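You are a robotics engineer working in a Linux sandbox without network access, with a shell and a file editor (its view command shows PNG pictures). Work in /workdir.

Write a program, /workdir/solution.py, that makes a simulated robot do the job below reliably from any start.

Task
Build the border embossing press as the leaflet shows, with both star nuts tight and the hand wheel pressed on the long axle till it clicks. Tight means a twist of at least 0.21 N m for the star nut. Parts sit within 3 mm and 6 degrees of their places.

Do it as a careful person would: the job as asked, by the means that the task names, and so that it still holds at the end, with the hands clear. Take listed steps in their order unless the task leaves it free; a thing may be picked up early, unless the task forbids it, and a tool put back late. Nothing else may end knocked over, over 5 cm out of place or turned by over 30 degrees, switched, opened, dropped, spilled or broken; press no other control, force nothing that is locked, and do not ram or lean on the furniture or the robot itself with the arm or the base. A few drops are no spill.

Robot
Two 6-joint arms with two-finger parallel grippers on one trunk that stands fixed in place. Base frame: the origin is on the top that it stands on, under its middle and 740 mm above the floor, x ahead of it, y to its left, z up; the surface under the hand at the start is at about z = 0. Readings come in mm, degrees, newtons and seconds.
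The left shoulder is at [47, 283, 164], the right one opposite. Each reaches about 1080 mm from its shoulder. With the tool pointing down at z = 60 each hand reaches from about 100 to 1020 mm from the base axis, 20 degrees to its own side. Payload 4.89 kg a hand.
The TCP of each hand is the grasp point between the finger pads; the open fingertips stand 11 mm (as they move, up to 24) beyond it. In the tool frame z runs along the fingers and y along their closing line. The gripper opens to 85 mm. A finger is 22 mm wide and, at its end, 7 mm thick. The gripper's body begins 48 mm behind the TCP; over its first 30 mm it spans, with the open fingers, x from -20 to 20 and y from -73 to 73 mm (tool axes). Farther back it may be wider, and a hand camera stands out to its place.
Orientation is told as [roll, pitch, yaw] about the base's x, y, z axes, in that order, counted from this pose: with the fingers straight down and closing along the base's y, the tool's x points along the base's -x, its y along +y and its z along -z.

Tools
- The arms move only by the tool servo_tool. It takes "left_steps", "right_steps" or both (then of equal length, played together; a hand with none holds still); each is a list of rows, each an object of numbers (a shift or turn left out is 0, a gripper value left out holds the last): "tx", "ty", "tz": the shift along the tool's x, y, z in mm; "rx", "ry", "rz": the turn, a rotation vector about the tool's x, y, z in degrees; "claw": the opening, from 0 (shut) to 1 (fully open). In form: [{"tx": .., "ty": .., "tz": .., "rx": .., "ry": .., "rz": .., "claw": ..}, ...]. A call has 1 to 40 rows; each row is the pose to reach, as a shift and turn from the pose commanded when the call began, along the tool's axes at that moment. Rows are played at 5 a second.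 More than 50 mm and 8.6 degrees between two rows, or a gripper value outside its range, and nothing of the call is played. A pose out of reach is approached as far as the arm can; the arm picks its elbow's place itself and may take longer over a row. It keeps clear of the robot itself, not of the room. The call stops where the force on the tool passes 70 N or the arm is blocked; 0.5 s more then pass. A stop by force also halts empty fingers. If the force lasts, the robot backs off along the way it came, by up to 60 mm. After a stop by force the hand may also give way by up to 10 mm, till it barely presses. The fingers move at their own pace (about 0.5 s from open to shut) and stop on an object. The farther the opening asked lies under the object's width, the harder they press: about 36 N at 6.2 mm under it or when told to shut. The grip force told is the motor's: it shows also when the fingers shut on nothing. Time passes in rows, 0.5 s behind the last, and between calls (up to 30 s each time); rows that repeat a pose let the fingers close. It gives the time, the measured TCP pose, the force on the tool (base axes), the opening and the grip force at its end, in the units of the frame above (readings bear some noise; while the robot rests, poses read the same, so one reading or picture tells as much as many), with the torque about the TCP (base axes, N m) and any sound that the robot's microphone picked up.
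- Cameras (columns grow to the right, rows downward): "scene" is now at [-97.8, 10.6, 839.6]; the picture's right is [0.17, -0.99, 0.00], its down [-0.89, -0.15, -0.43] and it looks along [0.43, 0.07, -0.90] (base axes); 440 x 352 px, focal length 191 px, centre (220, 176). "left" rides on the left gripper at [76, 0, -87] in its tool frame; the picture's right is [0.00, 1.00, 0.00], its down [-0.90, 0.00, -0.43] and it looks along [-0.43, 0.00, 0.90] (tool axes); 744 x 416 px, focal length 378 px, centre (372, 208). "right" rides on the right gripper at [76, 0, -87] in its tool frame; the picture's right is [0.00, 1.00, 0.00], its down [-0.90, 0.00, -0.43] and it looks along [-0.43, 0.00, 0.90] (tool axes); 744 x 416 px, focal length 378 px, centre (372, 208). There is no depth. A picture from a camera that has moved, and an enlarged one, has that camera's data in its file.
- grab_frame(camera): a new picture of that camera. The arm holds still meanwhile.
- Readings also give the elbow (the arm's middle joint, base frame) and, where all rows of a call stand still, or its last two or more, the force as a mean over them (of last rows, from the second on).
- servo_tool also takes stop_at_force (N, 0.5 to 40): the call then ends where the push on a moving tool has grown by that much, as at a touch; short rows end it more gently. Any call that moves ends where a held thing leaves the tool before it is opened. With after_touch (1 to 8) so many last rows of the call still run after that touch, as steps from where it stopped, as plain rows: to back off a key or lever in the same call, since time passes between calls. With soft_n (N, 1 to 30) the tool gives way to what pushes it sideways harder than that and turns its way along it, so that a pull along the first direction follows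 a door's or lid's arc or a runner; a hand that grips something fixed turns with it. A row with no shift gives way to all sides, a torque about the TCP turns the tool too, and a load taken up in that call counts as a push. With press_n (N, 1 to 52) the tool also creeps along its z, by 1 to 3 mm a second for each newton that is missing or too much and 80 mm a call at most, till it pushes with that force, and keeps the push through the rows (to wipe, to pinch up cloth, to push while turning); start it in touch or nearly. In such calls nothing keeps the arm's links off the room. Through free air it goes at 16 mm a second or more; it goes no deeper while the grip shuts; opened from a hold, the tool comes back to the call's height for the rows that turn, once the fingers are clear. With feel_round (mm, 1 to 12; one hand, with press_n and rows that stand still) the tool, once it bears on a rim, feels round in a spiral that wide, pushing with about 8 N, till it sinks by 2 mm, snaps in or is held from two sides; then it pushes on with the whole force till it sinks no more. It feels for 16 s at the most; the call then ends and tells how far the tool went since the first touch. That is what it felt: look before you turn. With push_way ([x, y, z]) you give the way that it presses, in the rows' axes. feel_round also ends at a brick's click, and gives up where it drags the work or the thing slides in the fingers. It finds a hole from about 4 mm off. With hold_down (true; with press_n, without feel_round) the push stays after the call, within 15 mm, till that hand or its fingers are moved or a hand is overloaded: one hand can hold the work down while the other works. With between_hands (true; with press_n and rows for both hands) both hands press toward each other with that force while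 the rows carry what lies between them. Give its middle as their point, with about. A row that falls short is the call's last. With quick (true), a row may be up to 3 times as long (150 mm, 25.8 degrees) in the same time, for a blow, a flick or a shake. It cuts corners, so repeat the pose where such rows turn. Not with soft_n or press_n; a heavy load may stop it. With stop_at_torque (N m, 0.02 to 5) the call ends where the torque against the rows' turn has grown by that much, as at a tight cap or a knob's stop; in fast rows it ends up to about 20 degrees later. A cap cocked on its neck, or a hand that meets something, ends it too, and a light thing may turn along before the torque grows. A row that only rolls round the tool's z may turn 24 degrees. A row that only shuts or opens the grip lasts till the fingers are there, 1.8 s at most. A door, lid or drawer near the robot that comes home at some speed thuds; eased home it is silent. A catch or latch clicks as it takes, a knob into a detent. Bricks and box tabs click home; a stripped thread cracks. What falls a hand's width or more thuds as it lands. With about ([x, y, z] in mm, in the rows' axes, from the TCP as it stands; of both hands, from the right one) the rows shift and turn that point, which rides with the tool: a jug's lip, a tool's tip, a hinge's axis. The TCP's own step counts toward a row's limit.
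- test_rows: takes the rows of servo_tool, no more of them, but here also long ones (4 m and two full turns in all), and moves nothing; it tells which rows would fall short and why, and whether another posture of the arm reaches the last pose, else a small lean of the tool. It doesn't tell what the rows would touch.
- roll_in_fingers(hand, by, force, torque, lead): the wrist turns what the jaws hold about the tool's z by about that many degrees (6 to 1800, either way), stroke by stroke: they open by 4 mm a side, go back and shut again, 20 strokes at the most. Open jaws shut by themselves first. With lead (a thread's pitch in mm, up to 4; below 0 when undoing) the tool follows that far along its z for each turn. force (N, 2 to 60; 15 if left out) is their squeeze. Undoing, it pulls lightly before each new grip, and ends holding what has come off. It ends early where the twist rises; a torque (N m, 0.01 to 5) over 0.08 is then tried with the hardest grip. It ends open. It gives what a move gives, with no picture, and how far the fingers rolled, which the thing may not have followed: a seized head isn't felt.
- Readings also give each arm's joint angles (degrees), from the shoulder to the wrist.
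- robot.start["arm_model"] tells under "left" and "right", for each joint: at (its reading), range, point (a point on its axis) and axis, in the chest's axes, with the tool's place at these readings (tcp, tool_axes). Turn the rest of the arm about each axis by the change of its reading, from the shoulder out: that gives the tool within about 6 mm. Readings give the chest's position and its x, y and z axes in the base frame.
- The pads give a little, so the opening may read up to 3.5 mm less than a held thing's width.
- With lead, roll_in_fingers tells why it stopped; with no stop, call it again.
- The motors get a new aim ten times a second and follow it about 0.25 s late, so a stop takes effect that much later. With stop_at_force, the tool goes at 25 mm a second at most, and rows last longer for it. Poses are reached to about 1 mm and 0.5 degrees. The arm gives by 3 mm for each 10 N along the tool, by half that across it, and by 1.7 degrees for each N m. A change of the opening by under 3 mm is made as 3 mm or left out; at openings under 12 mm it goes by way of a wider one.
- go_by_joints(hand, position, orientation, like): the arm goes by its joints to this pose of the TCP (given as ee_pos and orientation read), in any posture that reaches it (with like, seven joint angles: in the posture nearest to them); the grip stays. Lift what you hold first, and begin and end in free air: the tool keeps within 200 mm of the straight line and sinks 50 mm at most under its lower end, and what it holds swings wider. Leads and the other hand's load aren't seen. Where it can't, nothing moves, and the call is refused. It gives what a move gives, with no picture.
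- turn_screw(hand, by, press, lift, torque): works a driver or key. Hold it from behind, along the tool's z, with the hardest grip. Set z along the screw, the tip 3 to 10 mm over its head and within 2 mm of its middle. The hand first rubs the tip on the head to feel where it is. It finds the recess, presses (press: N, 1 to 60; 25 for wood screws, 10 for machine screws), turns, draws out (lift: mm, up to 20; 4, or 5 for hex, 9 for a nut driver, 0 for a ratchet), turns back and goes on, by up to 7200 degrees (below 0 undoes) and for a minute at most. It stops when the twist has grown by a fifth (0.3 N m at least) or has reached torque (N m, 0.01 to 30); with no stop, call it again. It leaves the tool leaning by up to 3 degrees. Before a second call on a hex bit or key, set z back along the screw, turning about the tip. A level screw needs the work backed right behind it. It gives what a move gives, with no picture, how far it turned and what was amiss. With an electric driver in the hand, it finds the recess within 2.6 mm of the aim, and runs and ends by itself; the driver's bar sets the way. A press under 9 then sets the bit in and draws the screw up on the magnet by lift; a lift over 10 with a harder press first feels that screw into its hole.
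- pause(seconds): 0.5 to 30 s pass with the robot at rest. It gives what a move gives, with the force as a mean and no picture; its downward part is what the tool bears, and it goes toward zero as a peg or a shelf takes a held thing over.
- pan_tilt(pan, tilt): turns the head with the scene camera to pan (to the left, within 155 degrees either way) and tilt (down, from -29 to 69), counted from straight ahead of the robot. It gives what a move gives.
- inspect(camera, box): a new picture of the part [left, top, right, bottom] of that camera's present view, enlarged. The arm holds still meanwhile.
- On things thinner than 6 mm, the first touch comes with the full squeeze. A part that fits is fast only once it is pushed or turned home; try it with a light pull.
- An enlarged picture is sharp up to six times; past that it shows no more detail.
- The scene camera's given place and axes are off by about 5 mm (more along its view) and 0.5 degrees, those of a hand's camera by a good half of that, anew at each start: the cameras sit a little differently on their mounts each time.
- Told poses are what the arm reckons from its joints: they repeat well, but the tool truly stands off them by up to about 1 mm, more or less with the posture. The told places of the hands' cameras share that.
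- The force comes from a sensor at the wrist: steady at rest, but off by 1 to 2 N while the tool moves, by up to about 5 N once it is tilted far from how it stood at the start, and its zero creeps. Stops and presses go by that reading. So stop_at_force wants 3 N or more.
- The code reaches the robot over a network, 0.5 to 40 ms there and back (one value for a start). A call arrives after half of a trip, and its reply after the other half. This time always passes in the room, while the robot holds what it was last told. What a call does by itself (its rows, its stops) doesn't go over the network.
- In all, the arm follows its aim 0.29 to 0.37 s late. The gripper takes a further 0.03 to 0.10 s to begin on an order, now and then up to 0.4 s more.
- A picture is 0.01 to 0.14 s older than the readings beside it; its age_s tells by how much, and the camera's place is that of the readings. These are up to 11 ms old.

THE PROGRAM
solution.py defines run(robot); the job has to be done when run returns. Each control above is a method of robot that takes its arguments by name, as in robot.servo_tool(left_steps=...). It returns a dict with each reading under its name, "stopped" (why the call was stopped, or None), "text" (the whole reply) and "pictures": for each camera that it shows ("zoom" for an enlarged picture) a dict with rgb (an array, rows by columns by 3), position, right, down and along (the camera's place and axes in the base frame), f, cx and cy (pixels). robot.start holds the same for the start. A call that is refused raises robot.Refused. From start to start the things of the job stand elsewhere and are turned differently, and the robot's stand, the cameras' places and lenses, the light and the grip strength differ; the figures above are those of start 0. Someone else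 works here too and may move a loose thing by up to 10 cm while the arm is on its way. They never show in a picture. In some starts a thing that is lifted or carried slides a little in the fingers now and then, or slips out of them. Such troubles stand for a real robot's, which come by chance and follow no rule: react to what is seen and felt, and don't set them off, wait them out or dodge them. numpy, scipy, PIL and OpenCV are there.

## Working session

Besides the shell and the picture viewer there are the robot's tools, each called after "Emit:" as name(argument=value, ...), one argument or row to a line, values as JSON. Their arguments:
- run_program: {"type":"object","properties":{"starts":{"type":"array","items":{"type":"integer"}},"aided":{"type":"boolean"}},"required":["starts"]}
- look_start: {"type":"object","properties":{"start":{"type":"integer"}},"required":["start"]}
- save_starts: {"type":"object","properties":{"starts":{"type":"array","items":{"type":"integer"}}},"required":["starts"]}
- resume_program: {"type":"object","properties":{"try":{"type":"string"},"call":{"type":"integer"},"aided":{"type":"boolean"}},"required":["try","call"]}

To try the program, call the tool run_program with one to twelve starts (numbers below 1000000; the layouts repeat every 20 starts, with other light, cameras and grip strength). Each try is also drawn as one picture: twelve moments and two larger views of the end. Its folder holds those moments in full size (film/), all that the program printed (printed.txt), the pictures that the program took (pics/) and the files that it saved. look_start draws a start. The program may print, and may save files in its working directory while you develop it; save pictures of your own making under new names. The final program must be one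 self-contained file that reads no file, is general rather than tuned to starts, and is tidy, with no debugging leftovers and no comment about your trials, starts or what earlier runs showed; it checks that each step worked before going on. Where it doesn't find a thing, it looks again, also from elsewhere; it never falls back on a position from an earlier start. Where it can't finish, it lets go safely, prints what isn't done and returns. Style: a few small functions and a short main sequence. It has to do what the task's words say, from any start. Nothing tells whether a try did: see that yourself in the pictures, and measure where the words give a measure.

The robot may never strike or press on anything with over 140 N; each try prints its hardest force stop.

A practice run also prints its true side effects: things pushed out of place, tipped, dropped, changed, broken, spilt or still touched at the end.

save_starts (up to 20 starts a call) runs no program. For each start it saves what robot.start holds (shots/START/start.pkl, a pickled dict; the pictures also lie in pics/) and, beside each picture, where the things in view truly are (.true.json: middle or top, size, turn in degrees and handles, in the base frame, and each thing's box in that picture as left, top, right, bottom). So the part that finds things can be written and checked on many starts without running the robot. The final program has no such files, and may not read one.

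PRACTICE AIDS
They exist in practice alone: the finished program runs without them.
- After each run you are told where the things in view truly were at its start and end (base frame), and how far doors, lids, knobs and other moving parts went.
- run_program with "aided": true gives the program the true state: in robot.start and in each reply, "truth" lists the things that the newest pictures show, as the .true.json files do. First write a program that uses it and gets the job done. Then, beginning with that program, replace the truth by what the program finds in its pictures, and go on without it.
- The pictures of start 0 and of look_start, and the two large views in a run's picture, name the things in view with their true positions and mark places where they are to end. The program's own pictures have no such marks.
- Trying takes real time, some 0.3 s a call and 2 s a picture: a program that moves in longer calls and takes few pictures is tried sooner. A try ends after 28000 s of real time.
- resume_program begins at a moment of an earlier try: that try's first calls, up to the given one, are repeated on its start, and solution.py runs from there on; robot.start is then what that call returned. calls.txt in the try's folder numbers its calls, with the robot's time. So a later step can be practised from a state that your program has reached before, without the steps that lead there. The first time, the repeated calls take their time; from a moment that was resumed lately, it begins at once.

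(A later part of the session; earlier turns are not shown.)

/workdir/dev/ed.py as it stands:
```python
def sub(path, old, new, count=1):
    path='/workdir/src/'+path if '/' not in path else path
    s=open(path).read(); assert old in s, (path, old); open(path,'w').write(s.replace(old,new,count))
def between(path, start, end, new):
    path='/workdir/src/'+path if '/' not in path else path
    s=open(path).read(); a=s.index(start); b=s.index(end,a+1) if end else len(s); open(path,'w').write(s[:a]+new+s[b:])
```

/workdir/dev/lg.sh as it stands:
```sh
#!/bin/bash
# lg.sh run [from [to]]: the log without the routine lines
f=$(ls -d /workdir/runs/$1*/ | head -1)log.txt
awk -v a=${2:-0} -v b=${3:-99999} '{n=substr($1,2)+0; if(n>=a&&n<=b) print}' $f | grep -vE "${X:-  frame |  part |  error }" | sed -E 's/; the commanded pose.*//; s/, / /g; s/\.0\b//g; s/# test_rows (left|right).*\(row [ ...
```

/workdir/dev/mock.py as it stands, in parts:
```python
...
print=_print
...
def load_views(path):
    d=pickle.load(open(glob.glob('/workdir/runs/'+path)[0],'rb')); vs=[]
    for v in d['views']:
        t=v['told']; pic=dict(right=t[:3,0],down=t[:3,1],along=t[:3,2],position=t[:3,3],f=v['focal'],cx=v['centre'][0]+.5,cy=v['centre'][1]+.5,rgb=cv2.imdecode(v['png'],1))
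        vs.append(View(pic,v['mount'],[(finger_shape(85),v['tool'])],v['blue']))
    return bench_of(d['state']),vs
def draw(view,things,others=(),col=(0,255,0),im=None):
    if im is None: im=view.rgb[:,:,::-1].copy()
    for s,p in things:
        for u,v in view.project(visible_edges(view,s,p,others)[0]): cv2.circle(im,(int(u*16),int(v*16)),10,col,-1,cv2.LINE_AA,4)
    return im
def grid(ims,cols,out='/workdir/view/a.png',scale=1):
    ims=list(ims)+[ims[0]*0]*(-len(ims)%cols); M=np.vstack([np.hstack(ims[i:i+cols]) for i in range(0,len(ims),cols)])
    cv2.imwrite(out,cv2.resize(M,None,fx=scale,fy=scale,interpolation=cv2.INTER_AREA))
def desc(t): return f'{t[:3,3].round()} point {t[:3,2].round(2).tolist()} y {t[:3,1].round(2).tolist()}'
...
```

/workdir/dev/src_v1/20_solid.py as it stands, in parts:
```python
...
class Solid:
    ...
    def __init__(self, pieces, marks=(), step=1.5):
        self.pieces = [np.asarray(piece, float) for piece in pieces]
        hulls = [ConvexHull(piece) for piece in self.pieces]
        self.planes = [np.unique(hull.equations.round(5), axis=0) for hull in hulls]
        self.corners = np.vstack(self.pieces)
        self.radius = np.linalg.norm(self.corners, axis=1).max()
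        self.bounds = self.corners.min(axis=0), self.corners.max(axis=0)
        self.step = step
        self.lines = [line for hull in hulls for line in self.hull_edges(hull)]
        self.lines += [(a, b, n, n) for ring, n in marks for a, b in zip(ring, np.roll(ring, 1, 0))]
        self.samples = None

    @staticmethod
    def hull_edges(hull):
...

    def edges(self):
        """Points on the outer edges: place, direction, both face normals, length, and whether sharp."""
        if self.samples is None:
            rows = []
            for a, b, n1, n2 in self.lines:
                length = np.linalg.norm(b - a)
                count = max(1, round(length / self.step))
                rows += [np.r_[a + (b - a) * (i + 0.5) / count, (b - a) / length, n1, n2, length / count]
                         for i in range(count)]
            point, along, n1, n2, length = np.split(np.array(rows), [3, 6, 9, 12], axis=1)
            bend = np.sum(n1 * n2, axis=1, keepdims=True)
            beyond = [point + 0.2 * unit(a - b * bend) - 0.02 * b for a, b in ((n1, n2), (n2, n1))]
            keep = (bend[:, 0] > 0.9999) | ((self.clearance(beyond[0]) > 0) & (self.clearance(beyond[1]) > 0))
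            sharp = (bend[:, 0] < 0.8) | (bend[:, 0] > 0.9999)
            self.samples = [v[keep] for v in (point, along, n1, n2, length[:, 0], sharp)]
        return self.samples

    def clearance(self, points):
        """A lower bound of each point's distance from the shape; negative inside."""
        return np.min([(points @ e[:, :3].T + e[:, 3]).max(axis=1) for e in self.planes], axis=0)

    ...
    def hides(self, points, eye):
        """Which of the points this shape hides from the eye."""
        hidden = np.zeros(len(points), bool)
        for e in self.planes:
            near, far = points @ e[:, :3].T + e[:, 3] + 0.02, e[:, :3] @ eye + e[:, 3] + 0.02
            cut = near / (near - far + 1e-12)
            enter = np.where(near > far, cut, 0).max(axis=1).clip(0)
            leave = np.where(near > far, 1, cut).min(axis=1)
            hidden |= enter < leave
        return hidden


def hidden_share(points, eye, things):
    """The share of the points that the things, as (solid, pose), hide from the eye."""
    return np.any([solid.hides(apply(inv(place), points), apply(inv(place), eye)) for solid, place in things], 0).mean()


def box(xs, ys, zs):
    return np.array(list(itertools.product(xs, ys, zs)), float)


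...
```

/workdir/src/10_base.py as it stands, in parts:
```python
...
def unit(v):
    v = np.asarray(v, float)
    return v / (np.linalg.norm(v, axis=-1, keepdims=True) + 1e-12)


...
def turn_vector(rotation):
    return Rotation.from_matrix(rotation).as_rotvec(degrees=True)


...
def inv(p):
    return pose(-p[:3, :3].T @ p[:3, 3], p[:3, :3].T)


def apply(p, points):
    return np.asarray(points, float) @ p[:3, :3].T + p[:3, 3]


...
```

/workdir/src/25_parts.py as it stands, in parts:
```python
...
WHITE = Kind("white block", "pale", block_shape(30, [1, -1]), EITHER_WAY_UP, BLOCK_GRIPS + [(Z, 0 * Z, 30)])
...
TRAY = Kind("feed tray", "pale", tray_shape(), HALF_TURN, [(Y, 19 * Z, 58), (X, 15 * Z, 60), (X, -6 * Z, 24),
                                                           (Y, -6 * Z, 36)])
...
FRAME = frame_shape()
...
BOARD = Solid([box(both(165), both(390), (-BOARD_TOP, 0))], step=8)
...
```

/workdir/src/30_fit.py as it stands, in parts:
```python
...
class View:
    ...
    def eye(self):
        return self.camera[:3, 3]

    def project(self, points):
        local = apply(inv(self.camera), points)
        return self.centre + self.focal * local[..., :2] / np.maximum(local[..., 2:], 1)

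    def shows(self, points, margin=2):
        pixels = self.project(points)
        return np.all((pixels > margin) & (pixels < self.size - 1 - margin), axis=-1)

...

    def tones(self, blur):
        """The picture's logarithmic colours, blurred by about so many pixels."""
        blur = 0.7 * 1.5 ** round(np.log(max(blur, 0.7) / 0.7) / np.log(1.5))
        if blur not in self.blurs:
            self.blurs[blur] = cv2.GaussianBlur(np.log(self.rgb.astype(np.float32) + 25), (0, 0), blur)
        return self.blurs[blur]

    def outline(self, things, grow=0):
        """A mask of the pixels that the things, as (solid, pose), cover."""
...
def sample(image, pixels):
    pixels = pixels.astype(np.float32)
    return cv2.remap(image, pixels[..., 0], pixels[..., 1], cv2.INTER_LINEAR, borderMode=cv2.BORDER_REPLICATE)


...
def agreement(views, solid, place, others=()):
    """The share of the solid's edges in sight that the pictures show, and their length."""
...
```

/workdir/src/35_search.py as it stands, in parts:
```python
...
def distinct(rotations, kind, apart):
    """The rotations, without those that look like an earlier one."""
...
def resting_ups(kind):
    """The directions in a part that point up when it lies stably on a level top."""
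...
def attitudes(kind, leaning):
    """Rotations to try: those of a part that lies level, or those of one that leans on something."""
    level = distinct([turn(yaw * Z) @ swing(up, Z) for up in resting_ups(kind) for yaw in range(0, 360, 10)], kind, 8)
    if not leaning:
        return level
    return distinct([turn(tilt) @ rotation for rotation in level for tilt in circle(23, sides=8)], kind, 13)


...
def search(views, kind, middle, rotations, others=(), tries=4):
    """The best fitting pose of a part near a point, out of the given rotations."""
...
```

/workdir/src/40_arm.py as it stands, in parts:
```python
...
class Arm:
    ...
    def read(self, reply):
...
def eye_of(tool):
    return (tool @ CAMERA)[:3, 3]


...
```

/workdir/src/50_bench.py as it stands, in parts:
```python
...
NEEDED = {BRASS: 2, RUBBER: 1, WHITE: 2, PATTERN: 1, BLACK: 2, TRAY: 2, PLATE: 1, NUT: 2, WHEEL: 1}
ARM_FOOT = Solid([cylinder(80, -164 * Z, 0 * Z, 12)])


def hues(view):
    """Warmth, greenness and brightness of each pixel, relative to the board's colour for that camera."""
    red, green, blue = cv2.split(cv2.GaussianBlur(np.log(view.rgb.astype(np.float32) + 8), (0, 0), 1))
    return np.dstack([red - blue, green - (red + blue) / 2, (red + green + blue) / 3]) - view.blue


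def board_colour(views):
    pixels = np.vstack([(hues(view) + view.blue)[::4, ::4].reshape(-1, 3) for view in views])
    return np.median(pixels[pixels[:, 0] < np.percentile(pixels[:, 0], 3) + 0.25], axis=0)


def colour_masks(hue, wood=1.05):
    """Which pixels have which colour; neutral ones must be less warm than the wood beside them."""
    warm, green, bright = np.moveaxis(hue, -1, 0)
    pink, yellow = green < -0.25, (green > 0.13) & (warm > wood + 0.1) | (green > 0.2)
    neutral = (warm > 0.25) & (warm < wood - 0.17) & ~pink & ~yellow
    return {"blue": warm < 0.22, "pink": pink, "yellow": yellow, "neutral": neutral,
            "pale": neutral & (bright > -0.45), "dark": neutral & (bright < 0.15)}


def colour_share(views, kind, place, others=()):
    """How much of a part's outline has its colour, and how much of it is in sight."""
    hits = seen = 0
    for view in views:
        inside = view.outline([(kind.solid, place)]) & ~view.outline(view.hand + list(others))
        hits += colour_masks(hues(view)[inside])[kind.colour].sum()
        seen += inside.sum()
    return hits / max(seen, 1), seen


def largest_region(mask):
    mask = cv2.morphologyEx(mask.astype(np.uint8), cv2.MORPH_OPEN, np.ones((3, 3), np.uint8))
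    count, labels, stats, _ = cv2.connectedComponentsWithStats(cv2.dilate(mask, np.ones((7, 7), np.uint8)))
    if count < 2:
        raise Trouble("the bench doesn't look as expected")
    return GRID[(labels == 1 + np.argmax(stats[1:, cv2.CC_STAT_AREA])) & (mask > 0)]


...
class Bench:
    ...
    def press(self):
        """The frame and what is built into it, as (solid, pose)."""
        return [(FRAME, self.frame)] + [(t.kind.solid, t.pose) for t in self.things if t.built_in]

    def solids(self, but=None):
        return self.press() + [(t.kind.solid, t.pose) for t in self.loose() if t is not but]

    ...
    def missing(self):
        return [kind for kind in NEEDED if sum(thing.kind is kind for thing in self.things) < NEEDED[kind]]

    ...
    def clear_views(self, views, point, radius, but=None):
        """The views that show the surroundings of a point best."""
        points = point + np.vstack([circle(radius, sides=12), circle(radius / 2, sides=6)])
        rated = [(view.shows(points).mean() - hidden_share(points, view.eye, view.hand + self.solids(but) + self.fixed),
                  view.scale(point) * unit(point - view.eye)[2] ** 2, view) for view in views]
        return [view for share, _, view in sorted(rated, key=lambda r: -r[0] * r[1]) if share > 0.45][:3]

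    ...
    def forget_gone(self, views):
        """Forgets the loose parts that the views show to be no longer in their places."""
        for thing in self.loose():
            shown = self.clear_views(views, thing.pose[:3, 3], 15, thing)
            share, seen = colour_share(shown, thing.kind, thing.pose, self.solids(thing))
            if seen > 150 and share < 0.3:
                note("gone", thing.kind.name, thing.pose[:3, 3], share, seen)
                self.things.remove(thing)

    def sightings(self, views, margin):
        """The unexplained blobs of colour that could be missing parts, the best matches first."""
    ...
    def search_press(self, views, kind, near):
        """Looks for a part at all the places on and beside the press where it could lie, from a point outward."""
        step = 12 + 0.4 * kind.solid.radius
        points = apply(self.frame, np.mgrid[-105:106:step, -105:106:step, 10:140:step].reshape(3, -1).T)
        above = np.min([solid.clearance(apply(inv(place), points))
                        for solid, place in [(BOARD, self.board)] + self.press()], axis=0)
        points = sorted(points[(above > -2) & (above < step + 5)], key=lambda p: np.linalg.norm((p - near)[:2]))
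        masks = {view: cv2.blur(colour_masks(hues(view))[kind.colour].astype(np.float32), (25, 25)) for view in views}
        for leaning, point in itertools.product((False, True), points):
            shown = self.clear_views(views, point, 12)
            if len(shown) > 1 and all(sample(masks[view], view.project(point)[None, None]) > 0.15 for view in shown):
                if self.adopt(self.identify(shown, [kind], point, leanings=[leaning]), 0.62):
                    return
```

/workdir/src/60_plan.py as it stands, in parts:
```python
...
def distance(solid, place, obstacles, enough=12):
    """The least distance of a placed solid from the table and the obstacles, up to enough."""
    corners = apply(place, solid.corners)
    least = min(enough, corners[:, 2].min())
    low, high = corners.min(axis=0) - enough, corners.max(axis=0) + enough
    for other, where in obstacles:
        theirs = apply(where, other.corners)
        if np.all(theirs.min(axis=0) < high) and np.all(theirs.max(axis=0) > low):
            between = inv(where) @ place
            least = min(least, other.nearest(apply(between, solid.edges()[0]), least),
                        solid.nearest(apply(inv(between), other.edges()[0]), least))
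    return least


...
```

View /workdir/view/a.png

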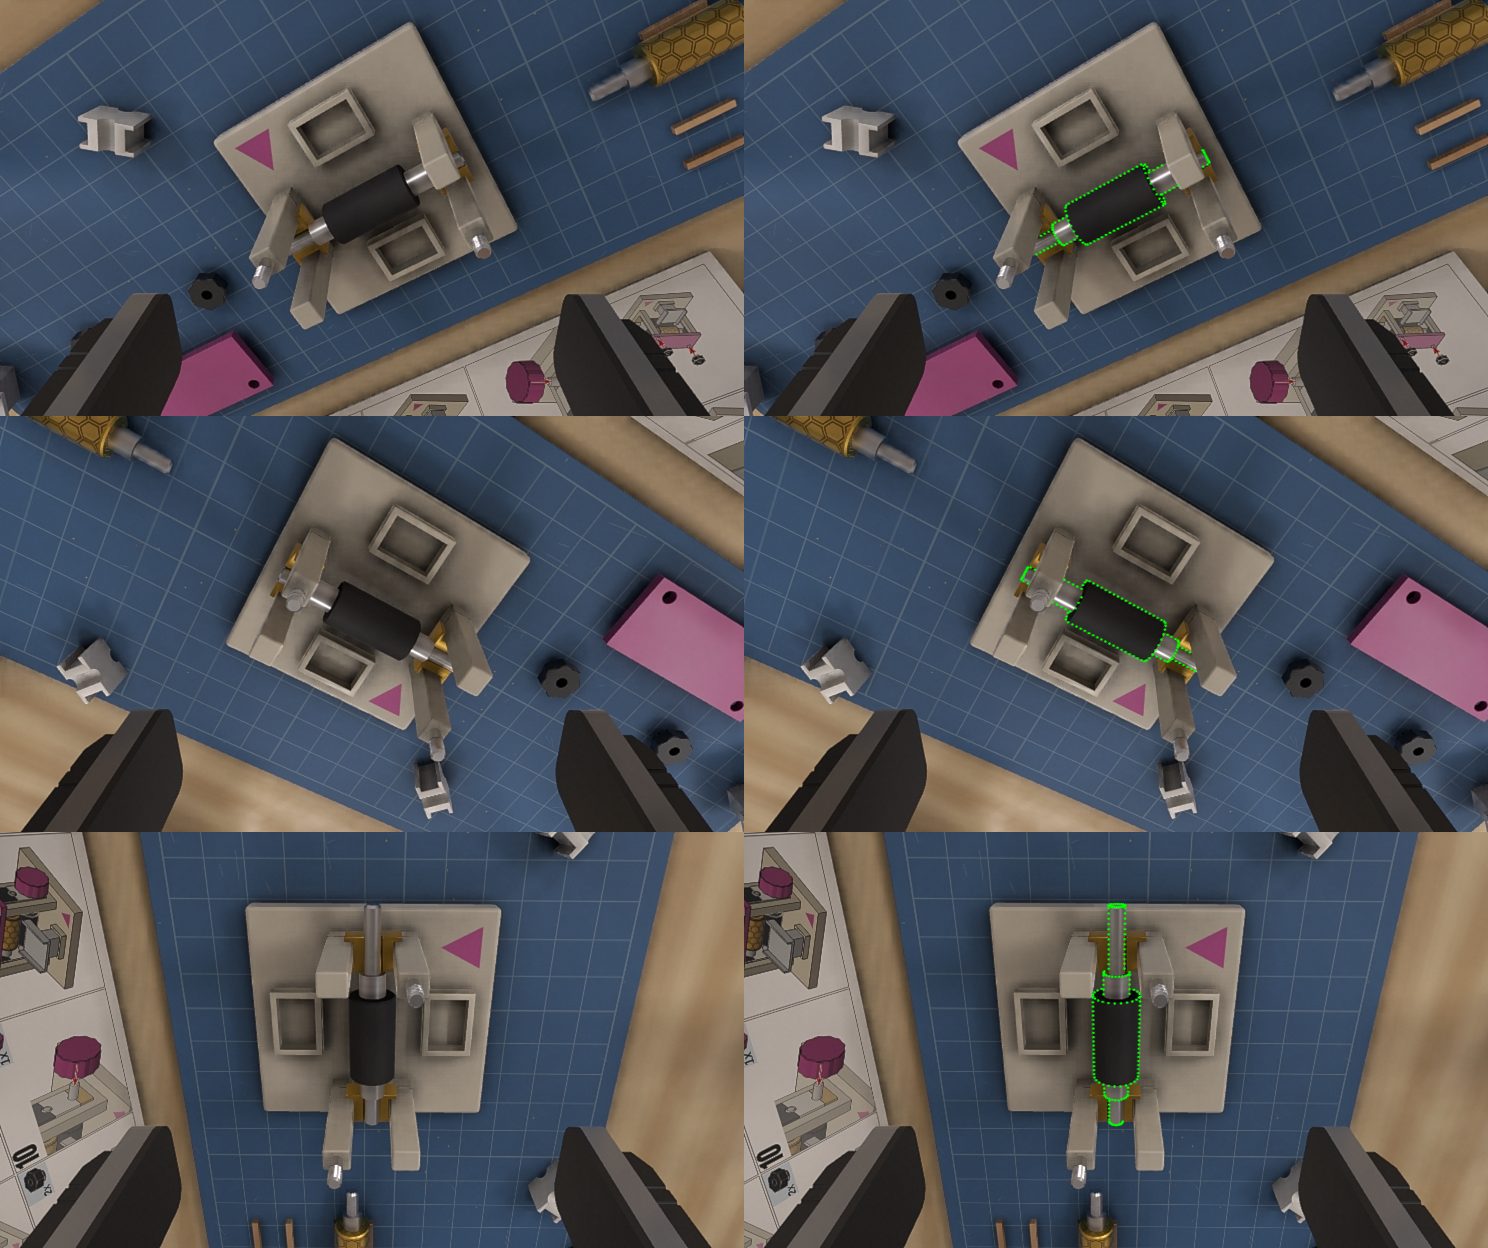

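```bash
cd /workdir && cat dev/ed.py && cat > /tmp/e.py <<'E'
exec(open('/workdir/dev/ed.py').read())
sub('20_solid','''        self.samples = None

''','''
''')
between('20_solid','    def edges(self):','    def clearance(self','''    @functools.cached_property
    def edges(self):
        """Points on the outer edges: place, direction, both face normals, length, and whether sharp."""
        rows = []
        for a, b, n1, n2 in self.lines:
            length = np.linalg.norm(b - a)
            count = max(1, round(length / self.step))
            rows += [np.r_[a + (b - a) * (i + 0.5) / count, (b - a) / length, n1, n2, length / count]
                     for i in range(count)]
        point, along, n1, n2, length = np.split(np.array(rows), [3, 6, 9, 12], axis=1)
        bend = np.sum(n1 * n2, axis=1, keepdims=True)
        beyond = [point + 0.2 * unit(a - b * bend) - 0.02 * b for a, b in ((n1, n2), (n2, n1))]
        outer = (bend[:, 0] > 0.9999) | ((self.clearance(beyond[0]) > 0) & (self.clearance(beyond[1]) > 0))
        sharp = (bend[:, 0] < 0.8) | (bend[:, 0] > 0.9999)
        return [v[outer] for v in (point, along, n1, n2, length[:, 0], sharp)]

    @functools.cached_property
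    def inside(self):
        """Points spread through the shape."""
        points = box(*(np.linspace(low, high, 14)[1:-1] for low, high in zip(*self.bounds)))
        return points[self.clearance(points) < 0]

''')
between('20_solid','def hidden_share(','def box(','''def hidden(points, eye, things):
    """Which of the points the things, as (solid, pose), hide from the eye."""
    return np.any([solid.hides(apply(inv(place), points), apply(inv(place), eye)) for solid, place in things], axis=0)


''')
sub('20_solid','''        hidden = np.zeros(len(points), bool)''','''        behind = np.zeros(len(points), bool)''')
sub('20_solid','''            hidden |= enter < leave
        return hidden''','''            behind |= enter < leave
        return behind''')
E
python3 /tmp/e.py; sed -i 's/\.edges()/.edges/g' src/*.py dev/*.py; grep -n "hidden" src/*.py
```

```text
def sub(path, old, new, count=1):
    path='/workdir/src/'+path if '/' not in path else path
    s=open(path).read(); assert old in s, (path, old); open(path,'w').write(s.replace(old,new,count))
def between(path, start, end, new):
    path='/workdir/src/'+path if '/' not in path else path
    s=open(path).read(); a=s.index(start); b=s.index(end,a+1) if end else len(s); open(path,'w').write(s[:a]+new+s[b:])
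src/20_solid.py:55:        hidden = np.zeros(len(points), bool)
src/20_solid.py:61:            hidden |= enter < leave
src/20_solid.py:62:        return hidden
src/20_solid.py:65:def hidden_share(points, eye, things):
src/50_bench.py:53:        hidden = view.outline(view.hand + list(known), grow=3).astype(np.float32)
src/50_bench.py:54:        shown = view.shows(points) & (sample(hidden, pixels) < 0.5)
src/50_bench.py:203:        rated = [(view.shows(points).mean() - hidden_share(points, view.eye, view.hand + self.solids(but) + self.fixed),
src/70_shop.py:56:            tools = [(awkwardness(arm, tool) + abs(slant - 30) / 5 + 20 * hidden_share(points, eye_of(tool), blinds), tool)
src/80_build.py:144:                            + 30 * hidden_share(points, eye_of(look), blinds), look))Traceback (most recent call last):
  File "/tmp/e.py", line 2, in <module>
    sub('20_solid','''        self.samples = None
    ~~~^^^^^^^^^^^^^^^^^^^^^^^^^^^^^^^^^^^^^^^^^^
    
    
    ''','''
    ^^^^^^^
    ''')
    ^^^^
  File "<string>", line 3, in sub
FileNotFoundError: [Errno 2] No such file or directory: '/workdir/src/20_solid'
```

```bash
cd /workdir && cat > dev/ed.py <<'E'
import glob
def _p(path): return path if '/' in path else glob.glob('/workdir/src/'+path+'*')[0]
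def sub(path, old, new, count=1):
    path=_p(path); s=open(path).read(); assert old in s, (path, old); open(path,'w').write(s.replace(old,new,count))
def between(path, start, end, new):
    path=_p(path); s=open(path).read(); a=s.index(start); b=s.index(end,a+1) if end else len(s); open(path,'w').write(s[:a]+new+s[b:])
E
python3 /tmp/e.py && cat > /tmp/e.py <<'E'
exec(open('/workdir/dev/ed.py').read())
sub('50','''        hidden = view.outline(view.hand + list(known), grow=3).astype(np.float32)
        shown = view.shows(points) & (sample(hidden, pixels) < 0.5)
        hue = sample(hues(view).astype(np.float32), pixels)''','''        covered = view.outline(view.hand + list(known), grow=3).astype(np.float32)
        shown = view.shows(points) & (sample(covered, pixels) < 0.5)
        hue = sample(view.hues, pixels) - view.blue.astype(np.float32)''')
between('50','def hues(view)','def board_colour','')
sub('50','(hues(view) + view.blue)[::4, ::4]','view.hues[::4, ::4]')
sub('50','''"""Which pixels have which colour; neutral ones must be less warm than the wood beside them."""''','''"""Which hues, counted from the board's, are which colour; neutral ones are less warm than the wood beside them."""''')
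between('50','def colour_share(','def largest_region','''def colour_shown(view, colour, points):
    """Which of the points show that colour in the view."""
    return colour_masks(sample(view.hues, view.project(points)[None])[0] - view.blue)[colour]


def colour_share(views, kind, place, others=()):
    """How much of a part shows its colour, and how much of it is in sight in all the views together."""
    points, hits, seen = apply(place, kind.solid.inside), 0, 0
    for view in views:
        in_sight = view.shows(points) & ~hidden(points, view.eye, view.hand + list(others))
        hits += np.mean(in_sight & colour_shown(view, kind.colour, points))
        seen += np.mean(in_sight)
    return hits / (seen + 1e-9), seen


''')
sub('50','''        rated = [(view.shows(points).mean() - hidden_share(points, view.eye, view.hand + self.solids(but) + self.fixed),
''','''        blinds = self.solids(but) + self.fixed
        rated = [(np.mean(view.shows(points) & ~hidden(points, view.eye, view.hand + blinds)),
''')
sub('50','if seen > 150 and share < 0.3:','if seen > 0.5 and share < 0.3:')
sub('50','''        masks = {view: cv2.blur(colour_masks(hues(view))[kind.colour].astype(np.float32), (25, 25)) for view in views}
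''','')
sub('50','''all(sample(masks[view], view.project(point)[None, None]) > 0.15 for view in shown)''','''all(colour_shown(view, kind.colour, point + BALL).mean() > 0.15 for view in shown)''')
sub('50','ARM_FOOT = ','BALL = box(*[np.linspace(-7, 7, 4)] * 3)\nARM_FOOT = ')
sub('70','20 * hidden_share(points, eye_of(tool), blinds), tool)','20 * hidden(points, eye_of(tool), blinds).mean(), tool)')
sub('80','30 * hidden_share(points, eye_of(look), blinds), look))','30 * hidden(points, eye_of(look), blinds).mean(), look))')
sub('30','''    def tones(self, blur):''','''    @functools.cached_property
    def hues(self):
        """Warmth, greenness and brightness of each pixel."""
        red, green, blue = cv2.split(cv2.GaussianBlur(np.log(self.rgb.astype(np.float32) + 8), (0, 0), 1))
        return np.dstack([red - blue, green - (red + blue) / 2, (red + green + blue) / 3])

    def tones(self, blur):''')
E
python3 /tmp/e.py && cat > dev/t_a.py <<'E'
exec(open('/workdir/dev/mock.py').read())
for f in sys.argv[1:]:
    b,vs=load_views(f); print('==',f,[k.name for k in b.missing()],len(vs))
    for t in b.things:
        s,n=colour_share(vs,t.kind,t.pose,b.solids(t))
        if n>.3: print('   ',t.kind.name,t.built_in,round(s,2),round(n,2),np.round(agreement(vs,t.kind.solid,t.pose,b.solids(t)),2).tolist())
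    for k in b.missing():
        t0=time.time(); b.search_press(vs,k,b.frame[:3,3]); print('t',round(time.time()-t0,1))
E
OMP_NUM_THREADS=1 python3 dev/t_a.py 029_start41/views_203.pkl 029_start46/views_205.pkl 029_start52/views_193.pkl 029_start48/views_213.pkl 029_start20/views_336.pkl
```

```text
== 029_start41/views_203.pkl ['rubber roller'] 3
    white block False 1.0 1.14 [0.35, 360.8]
    top plate False 1.0 1.41 [0.44, 478.17]
    white block False 0.99 2.12 [0.6, 609.94]
    star nut False 0.9 2.0 [0.66, 258.45]
    star nut False 0.42 0.71 [0.56, 88.35]
    pattern roller False 0.68 1.83 [0.46, 576.17]
found rubber roller 0.71 [354.58, 1.3, 54.5] [-0.0, -33.0, 0.0]
t 0.9
== 029_start46/views_205.pkl ['rubber roller'] 3
    white block False 1.0 1.02 [0.23, 312.08]
    star nut False 0.93 2.18 [0.29, 308.17]
    top plate False 1.0 1.36 [0.43, 482.89]
    white block False 0.99 2.83 [0.23, 682.28]
    feed tray False 1.0 0.52 [0.32, 178.93]
    pattern roller False 0.69 1.76 [0.5, 557.39]
found rubber roller 0.73 [404.08, 50.92, 53.85] [-1.0, -3.0, -0.0]
t 0.8
== 029_start52/views_193.pkl ['rubber roller'] 3
    white block False 0.97 1.01 [0.5, 270.92]
    top plate False 1.0 1.23 [0.17, 455.84]
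    star nut False 0.86 1.0 [0.52, 127.48]
    pattern roller False 0.7 1.8 [0.52, 575.06]
found rubber roller 0.71 [404.45, 48.51, 53.56] [-1.0, -12.0, 0.0]
t 0.8
== 029_start48/views_213.pkl ['rubber roller'] 3
    white block False 0.99 1.99 [0.59, 526.57]
    feed tray False 1.0 0.39 [0.56, 95.66]
    top plate False 1.0 1.59 [0.46, 600.1]
    star nut False 0.9 0.78 [0.49, 91.48]
    star nut False 0.97 3.0 [0.52, 386.22]
    pattern roller False 0.73 2.33 [0.47, 642.38]
found rubber roller 0.73 [405.16, 150.45, 54.63] [-0.0, 19.0, 0.0]
t 0.9
== 029_start20/views_336.pkl ['pattern roller'] 3
    top plate False 1.0 1.31 [0.05, 454.64]
    feed tray False 1.0 0.31 [0.54, 166.85]
    star nut False 0.96 3.0 [0.34, 391.47]
found pattern roller 0.66 [355.35, 49.68, 85.77] [-2.0, -8.0, -0.0]
t 0.9
```

```bash
cd /workdir && grep -n DROP runs/029_start39/log.txt runs/029_start24/log.txt; X="  frame |  part |  error |# |doubt" dev/lg.sh 029_start39 480 1400 | head -70; ls runs/029_start39/views* runs/029_start39/state* | tr '\n' ' '
```

```text
runs/029_start39/log.txt:142:[314] DROP black block [-20.9, 87.7, 125.1]
runs/029_start39/log.txt:187:[412] DROP feed tray [65.2, -113.2, 132.0]
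runs/029_start24/log.txt:61:[155] DROP rubber roller [87.1, 214.4, 58.0]
runs/029_start24/log.txt:234:[495] DROP top plate [0.7, 0.4, 147.2]
2x [506] missing ['feed tray']
[595] examined feed tray 2 0.88 [0.8 -0.1 -3.2]
[598] hover left 60 [0 -3.9 18.9] [-23 22 92] 76 [0.4 0 0.2 0 -0 0.1] [0.82 382.58]
[600] down [-0.1 -0.4 0.2 -0.2 0.3 0.1] [-0.1 0.5 0.1] None
[602] shut 59.8 [-0.3 0.2 0.1]
[606] set down [0.2 -0 -0.1 -0.3 0.1 0.3] [-0.4 1.1 -0.1]
[614] examined feed tray 2 0.82 [0 -0.4 -0.1]
[617] hover left 58 [0 0 29] [0 0 1] 67 [-0.2 0.2 0.4 -0 -0.2 -0] [0.96 326.91]
[619] down [-0.1 0.1 0.3 0.1 0.4 0.1] [0 -0.3 0] None
[621] shut 58.1 [-0.1 0 0.3]
[634] in [0 0 0] [0.3 -0.3 -0.6 0 0.1 0.2] [-0.3 -0.5 0.7]
[638] check feed tray [0.1 -0.4 -0.4 -0.1 -0.1 0] True
[638] SAVED 9 real 1719 cpu 617
3x [638] missing ['feed tray']
[789] PRINT Hitch: no feed tray is to be seen.
3x [789] missing ['feed tray']
[943] PRINT Hitch: no feed tray is to be seen.
3x [943] missing ['feed tray']
[1090] PRINT Hitch: no feed tray is to be seen.
3x [1090] missing ['feed tray']
[1244] PRINT Hitch: no feed tray is to be seen.
3x [1244] missing ['feed tray']
[1390] PRINT Hitch: no feed tray is to be seen.
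[1390] missing ['feed tray']
runs/029_start39/state_1.pkl runs/029_start39/state_2.pkl runs/029_start39/state_3.pkl runs/029_start39/state_4.pkl runs/029_start39/state_5.pkl runs/029_start39/state_6.pkl runs/029_start39/state_7.pkl runs/029_start39/state_8.pkl runs/029_start39/state_9.pkl runs/029_start39/views_1023.pkl runs/029_start39/views_1043.pkl runs/029_start39/views_1110.pkl runs/029_start39/views_1176.pkl runs/029_start39/views_1196.pkl runs/029_start39/views_1264.pkl runs/029_start39/views_1322.pkl runs/029_start39/views_1342.pkl runs/029_start39/views_1411.pkl runs/029_start39/views_1478.pkl runs/029_start39/views_1499.pkl runs/029_start39/views_325.pkl runs/029_start39/views_427.pkl runs/029_start39/views_461.pkl runs/029_start39/views_520.pkl runs/029_start39/views_540.pkl runs/029_start39/views_66.pkl runs/029_start39/views_661.pkl runs/029_start39/views_721.pkl runs/029_start39/views_741.pkl runs/029_start39/views_809.pkl runs/029_start39/views_875.pkl runs/029_start39/views_895.pkl runs/029_start39/views_963.pkl 
```

```bash
cd /workdir && X="  frame |  part |  error |# " dev/lg.sh 029_start39 400 545 | head -40; cat > dev/t_b.py <<'E'
exec(open('/workdir/dev/mock.py').read())
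b,vs=load_views(sys.argv[1]); print([k.name for k in b.missing()],len(vs))
ims=[draw(v,b.solids()) for v in vs]
for s in b.sightings(vs,300): print(s.middle,[k.name for k in s.kinds],s.match.quality)
grid(ims[:4],2)
E
OMP_NUM_THREADS=1 python3 dev/t_b.py 029_start39/views_427.pkl
```

```text
[402] examined feed tray 2 0.84 [0.4 0.3 -0.3]
[405] hover right 58 [0 0 29] [0 -0 87] 74 [0.1 -0.4 0.2 0.1 0 0] [0.89 326.28]
[407] down [-0.7 -0.3 -0.4 0.4 0.1 -0.2] [0.8 -1 0.3] None
[409] shut 58.1 [0.4 -0.7 0.5]
[412] DROP feed tray [65.2 -113.2 132]
[413] PRINT Hitch: the feed tray has slipped out of the fingers.
[414] missing ['feed tray']
[427] doubt [472.5 -26.2 20] ['feed tray'] 0
[433] doubt [476 313.6 20] ['feed tray'] 0
[441] missing ['feed tray']
[461] doubt [467.7 -32.6 39.2] ['feed tray'] 0.48
[467] doubt [376 673.7 22.6] ['feed tray'] 0.51
[475] doubt [397.7 666.2 27.5] ['feed tray'] 0.49
[481] doubt [341.7 638.8 24.6] ['feed tray'] 0.48
[487] doubt [448.2 621 20] ['feed tray'] 0
[493] doubt [327.1 676.6 20] ['feed tray'] 0
[499] doubt [688.8 -467.9 20] ['feed tray'] 0
2x [506] missing ['feed tray']
[540] doubt [610.9 673.7 27.2] ['feed tray'] 0.56
['feed tray'] 3
[472.5 -26.2  20. ] ['feed tray'] 0
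[476.  313.6  20. ] ['feed tray'] 0
```

View /workdir/view/a.png

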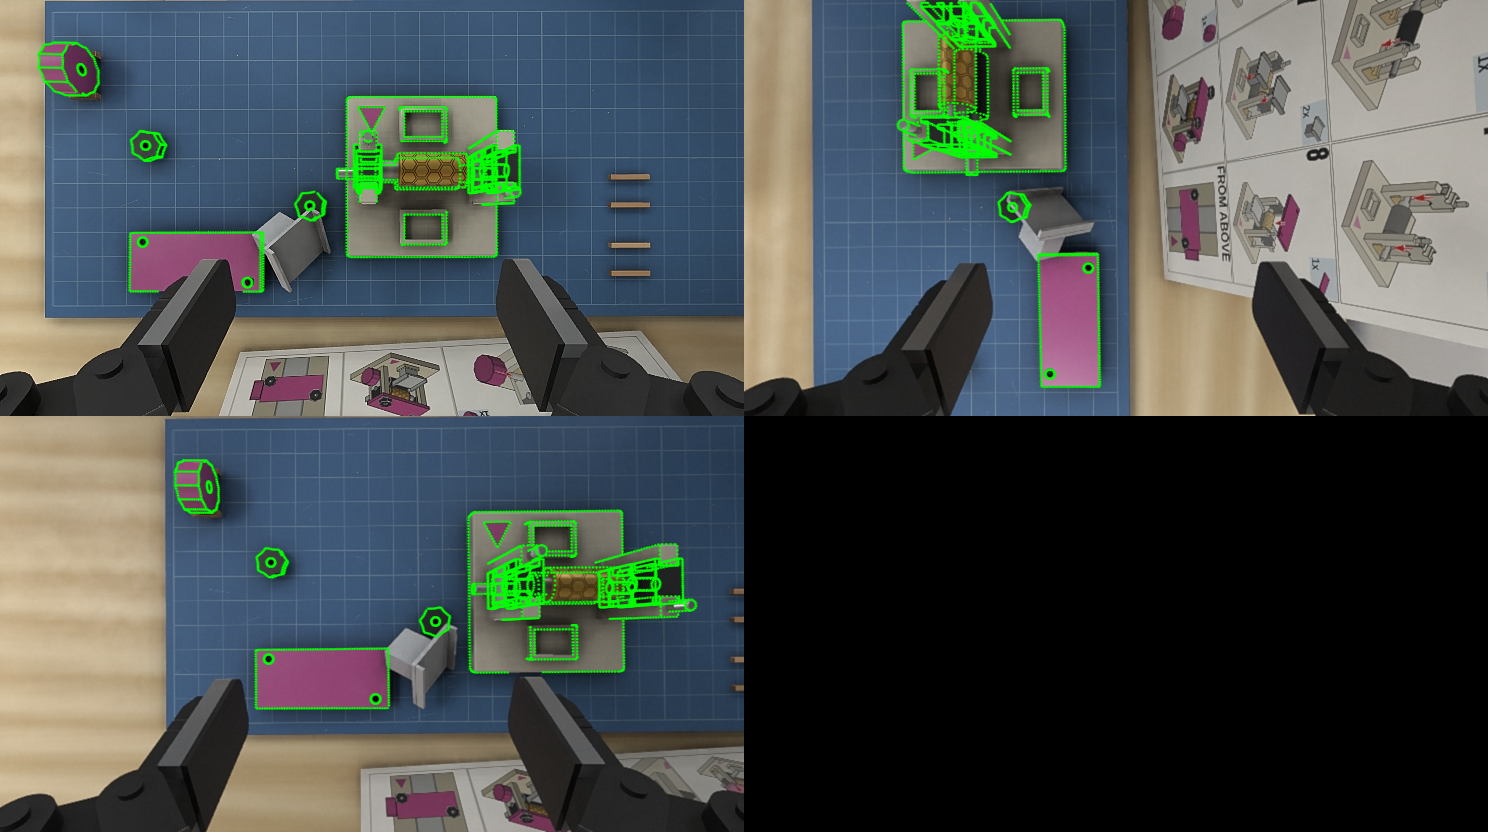

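```bash
cd /workdir && cat > dev/t_c.py <<'E'
exec(open('/workdir/dev/mock.py').read())
b,vs=load_views('029_start39/views_427.pkl')
print([u.round(2) for u in resting_ups(TRAY)], len(attitudes(TRAY,False)),len(attitudes(TRAY,True)))
ims=[]
for mid in ([472.5,-26.2,20.],[469,-32,38.]):
  mid=np.array(mid); sh=b.clear_views(vs,mid,25); print(len(sh))
  for lean in (False,True):
    t0=time.time(); p=search(sh,TRAY,mid,attitudes(TRAY,lean),b.solids(),tries=4)
    print(desc(p),agreement(sh,TRAY.solid,p,b.solids()),colour_share(sh,TRAY,p,b.solids()),distance(TRAY.solid,p,[(BOARD,b.board)]+b.press()),time.time()-t0)
    for v in vs:
        u=v.project(mid).astype(int); im=draw(v,[(TRAY.solid,p)],b.solids()); im=np.pad(im,((80,80),(80,80),(0,0)))[u[1]:u[1]+160,u[0]:u[0]+160]; ims.append(cv2.resize(im,None,fx=2,fy=2))
grid(ims,6,scale=.8)
E
OMP_NUM_THREADS=1 python3 dev/t_c.py
```

```text
[array([-0., -0.,  1.]), array([ 0.9, -0. ,  0.4]), array([0. , 1. , 0.3]), array([-0.,  0., -1.])] 108 432
3
[468. -26.  17.] point [-0.04, -0.01, 1.0] y [-0.63, 0.77, -0.02] (np.float64(0.37551203811333134), np.float64(948.3487328390255)) (np.float64(0.9699074070841049), np.float64(3.0)) -8.614254872219117 1.711890697479248
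[469. -36.  12.] point [-0.02, 0.39, 0.92] y [-0.65, 0.7, -0.31] (np.float64(0.35639967994639654), np.float64(1102.389554397178)) (np.float64(0.9737762234493618), np.float64(2.9791666666666665)) -19.347867217984472 3.3768439292907715
3
[474. -33.  17.] point [0.08, 0.09, 0.99] y [-0.19, 0.98, -0.08] (np.float64(0.3333630428914846), np.float64(948.5148960941845)) (np.float64(0.9496527774612269), np.float64(3.0)) -10.544061735821842 1.6056327819824219
[478. -25.  19.] point [-0.05, -0.35, 0.93] y [-0.99, -0.13, -0.1] (np.float64(0.3548773176808219), np.float64(908.2155265355166)) (np.float64(0.9403935182050539), np.float64(3.0)) -10.752708648225994 3.3608360290527344
```

View /workdir/view/a.png

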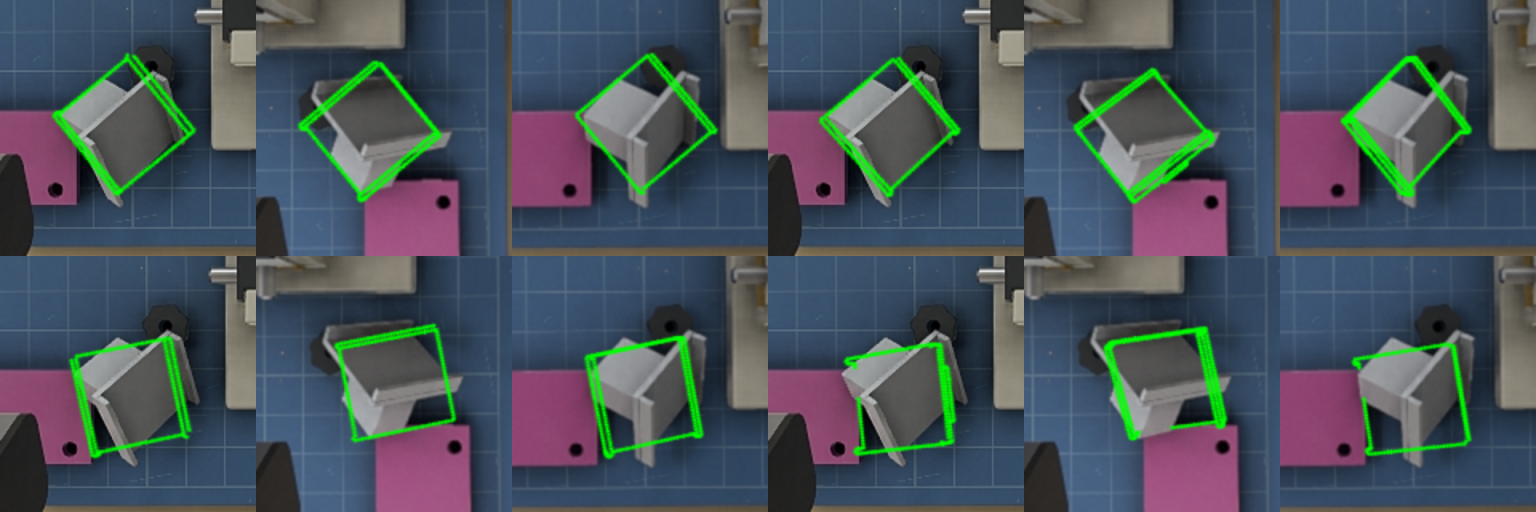

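```bash
cd /workdir && cat > dev/t_c.py <<'E'
exec(open('/workdir/dev/mock.py').read())
b,vs=load_views('029_start39/views_427.pkl')
ims=[]
R=distinct(list(Rotation.random(12000,random_state=1).as_matrix()),TRAY,13); print(len(R))
for mid in ([472.5,-26.2,20.],[469,-32,38.]):
    mid=np.array(mid); sh=b.clear_views(vs,mid,25); print(len(sh))
    t0=time.time(); p=search(sh,TRAY,mid,R,b.solids(),tries=6)
    print(desc(p),agreement(sh,TRAY.solid,p,b.solids()),colour_share(sh,TRAY,p,b.solids()),distance(TRAY.solid,p,[(BOARD,b.board)]+b.press()),time.time()-t0)
    print('up in part',p[2,:3].round(2), 'nearest tried',min(np.linalg.norm(turn_vector(r@a[:3,:3]@p[:3,:3].T)) for r in attitudes(TRAY,True)+attitudes(TRAY,False) for a in TRAY.alike))
    for v in vs:
        u=v.project(mid).astype(int); im=draw(v,[(TRAY.solid,p)],b.solids()); im=np.pad(im,((80,80),(80,80),(0,0)))[u[1]:u[1]+160,u[0]:u[0]+160]; ims.append(cv2.resize(im,None,fx=2,fy=2))
grid(ims,6,scale=.8)
E
OMP_NUM_THREADS=1 python3 dev/t_c.py
```

```text
1559
3
[469. -32.  39.] point [0.39, 0.78, 0.49] y [0.61, -0.62, 0.5] (np.float64(0.8049105308512354), np.float64(1264.8190123500613)) (np.float64(0.9999999996666666), np.float64(3.0)) 0.5515839098063893 9.706521987915039
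up in part [0.7 0.5 0.5] nearest tried 12.756340264417963
3
[469. -32.  39.] point [0.39, 0.78, 0.49] y [0.61, -0.62, 0.5] (np.float64(0.8086173562140705), np.float64(1264.8080406351733)) (np.float64(0.9999999996666666), np.float64(3.0)) 0.5638681431484933 10.022838354110718
up in part [0.7 0.5 0.5] nearest tried 12.760230046405429
```

View /workdir/view/a.png

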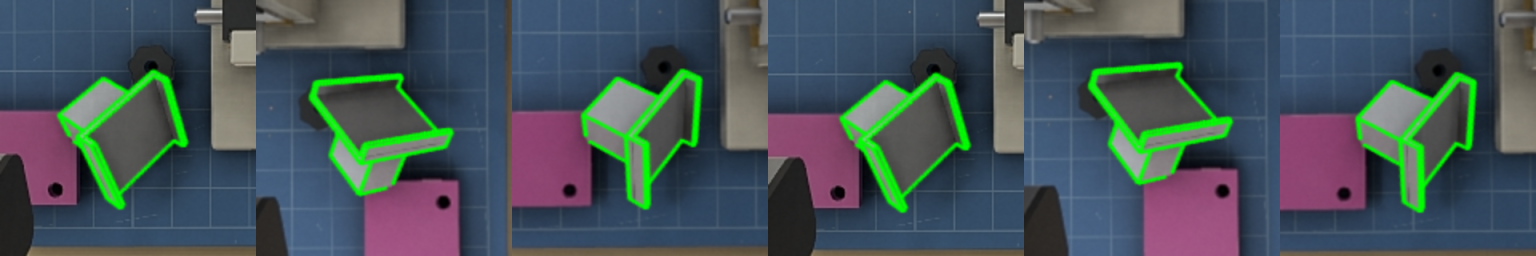

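```bash
cd /workdir && cat > dev/t_d.py <<'E'
exec(open('/workdir/dev/mock.py').read())
np.set_printoptions(precision=2)
for f in ['029_start41/views_203.pkl','029_start46/views_205.pkl','029_start52/views_193.pkl','029_start48/views_213.pkl','029_start20/views_336.pkl','029_start39/views_461.pkl','029_start24/views_66.pkl','029_start43/views_66.pkl']:
    b,vs=load_views(f); print('==',f)
    def H(solid,p,others):
        out=[]
        for v in vs:
            P=apply(p,solid.inside); P=P[v.shows(P)&~hidden(P,v.eye,v.hand+others)]
            if len(P): out.append(sample(v.hues,v.project(P)[None])[0]-v.blue)
        return np.vstack(out) if out else np.zeros((0,3))
    h=H(FRAME,b.frame,b.solids()[1:]); print('  frame',np.percentile(h[:,0],(5,25,50,75)),np.percentile(h[:,1],(5,25,50,75)),np.percentile(h[:,2],(25,50,75)))
    for k in (WHITE,TRAY):
        h=[H(k.solid,t.pose,[s for s in b.solids() if s[1] is not t.pose]) for t in b.things if t.kind is k]; h=np.vstack(h)
        if len(h)>100: print('  ',k.name[:4],np.percentile(h[:,0],(25,50,75,95)),np.percentile(h[:,1],(25,50,75,95)),np.percentile(h[:,2],(25,50,75)))
E
OMP_NUM_THREADS=1 python3 dev/t_d.py
```

```text
== 029_start41/views_203.pkl
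  frame [0.54 0.65 0.67 0.69] [-0.03  0.01  0.02  0.02] [0.06 0.31 0.55]
   whit [0.52 0.56 0.57 0.61] [-0.01 -0.   -0.    0.  ] [0.32 0.46 0.77]
== 029_start46/views_205.pkl
  frame [0.54 0.67 0.69 0.7 ] [-0.03  0.01  0.01  0.02] [0.03 0.3  0.52]
   whit [0.54 0.58 0.59 0.61] [-0.01 -0.01 -0.    0.  ] [0.26 0.44 0.79]
   feed [0.49 0.49 0.5  0.53] [-0.02 -0.02 -0.02 -0.02] [0.02 0.08 0.11]
== 029_start52/views_193.pkl
  frame [0.56 0.67 0.68 0.7 ] [-0.03  0.01  0.01  0.02] [0.06 0.3  0.56]
   whit [0.57 0.58 0.59 0.61] [-0.01 -0.01 -0.    0.  ] [0.27 0.39 0.66]
== 029_start48/views_213.pkl
  frame [0.61 0.71 0.74 0.77] [-0.03  0.01  0.02  0.02] [0.15 0.44 0.65]
   whit [0.56 0.56 0.59 0.78] [-0.01 -0.   -0.    0.01] [0.19 0.45 0.55]
   feed [0.5  0.52 0.55 0.56] [-0.02 -0.02 -0.01 -0.01] [-0.05  0.09  0.43]
== 029_start20/views_336.pkl
  frame [0.64 0.67 0.7  0.74] [-0.01  0.01  0.01  0.02] [0.05 0.3  0.5 ]
   whit [0.57 0.61 0.66 0.77] [-0.01 -0.    0.    0.03] [0.01 0.18 0.33]
   feed [0.57 0.57 0.58 0.58] [-0.03 -0.02 -0.02 -0.02] [0.21 0.24 0.34]
== 029_start39/views_461.pkl
  frame [0.63 0.67 0.68 0.7 ] [-0.01  0.01  0.01  0.02] [0.06 0.32 0.51]
   whit [0.56 0.58 0.59 0.75] [-0.01 -0.01 -0.    0.02] [0.26 0.34 0.42]
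   feed [0.54 0.55 0.6  0.72] [-0.02 -0.01 -0.01  0.01] [0.31 0.49 0.55]
== 029_start24/views_66.pkl
  frame [0.63 0.67 0.69 0.7 ] [0.   0.01 0.01 0.02] [0.16 0.35 0.47]Traceback (most recent call last):
  File "/workdir/dev/t_d.py", line 13, in <module>
    h=[H(k.solid,t.pose,[s for s in b.solids() if s[1] is not t.pose]) for t in b.things if t.kind is k]; h=np.vstack(h)
                                                                                                            ~~~~~~~~~^^^
    return _nx.concatenate(arrs, 0, dtype=dtype, casting=casting)
           ~~~~~~~~~~~~~~~^^^^^^^^^^^^^^^^^^^^^^^^^^^^^^^^^^^^^^^
ValueError: need at least one array to concatenate
```

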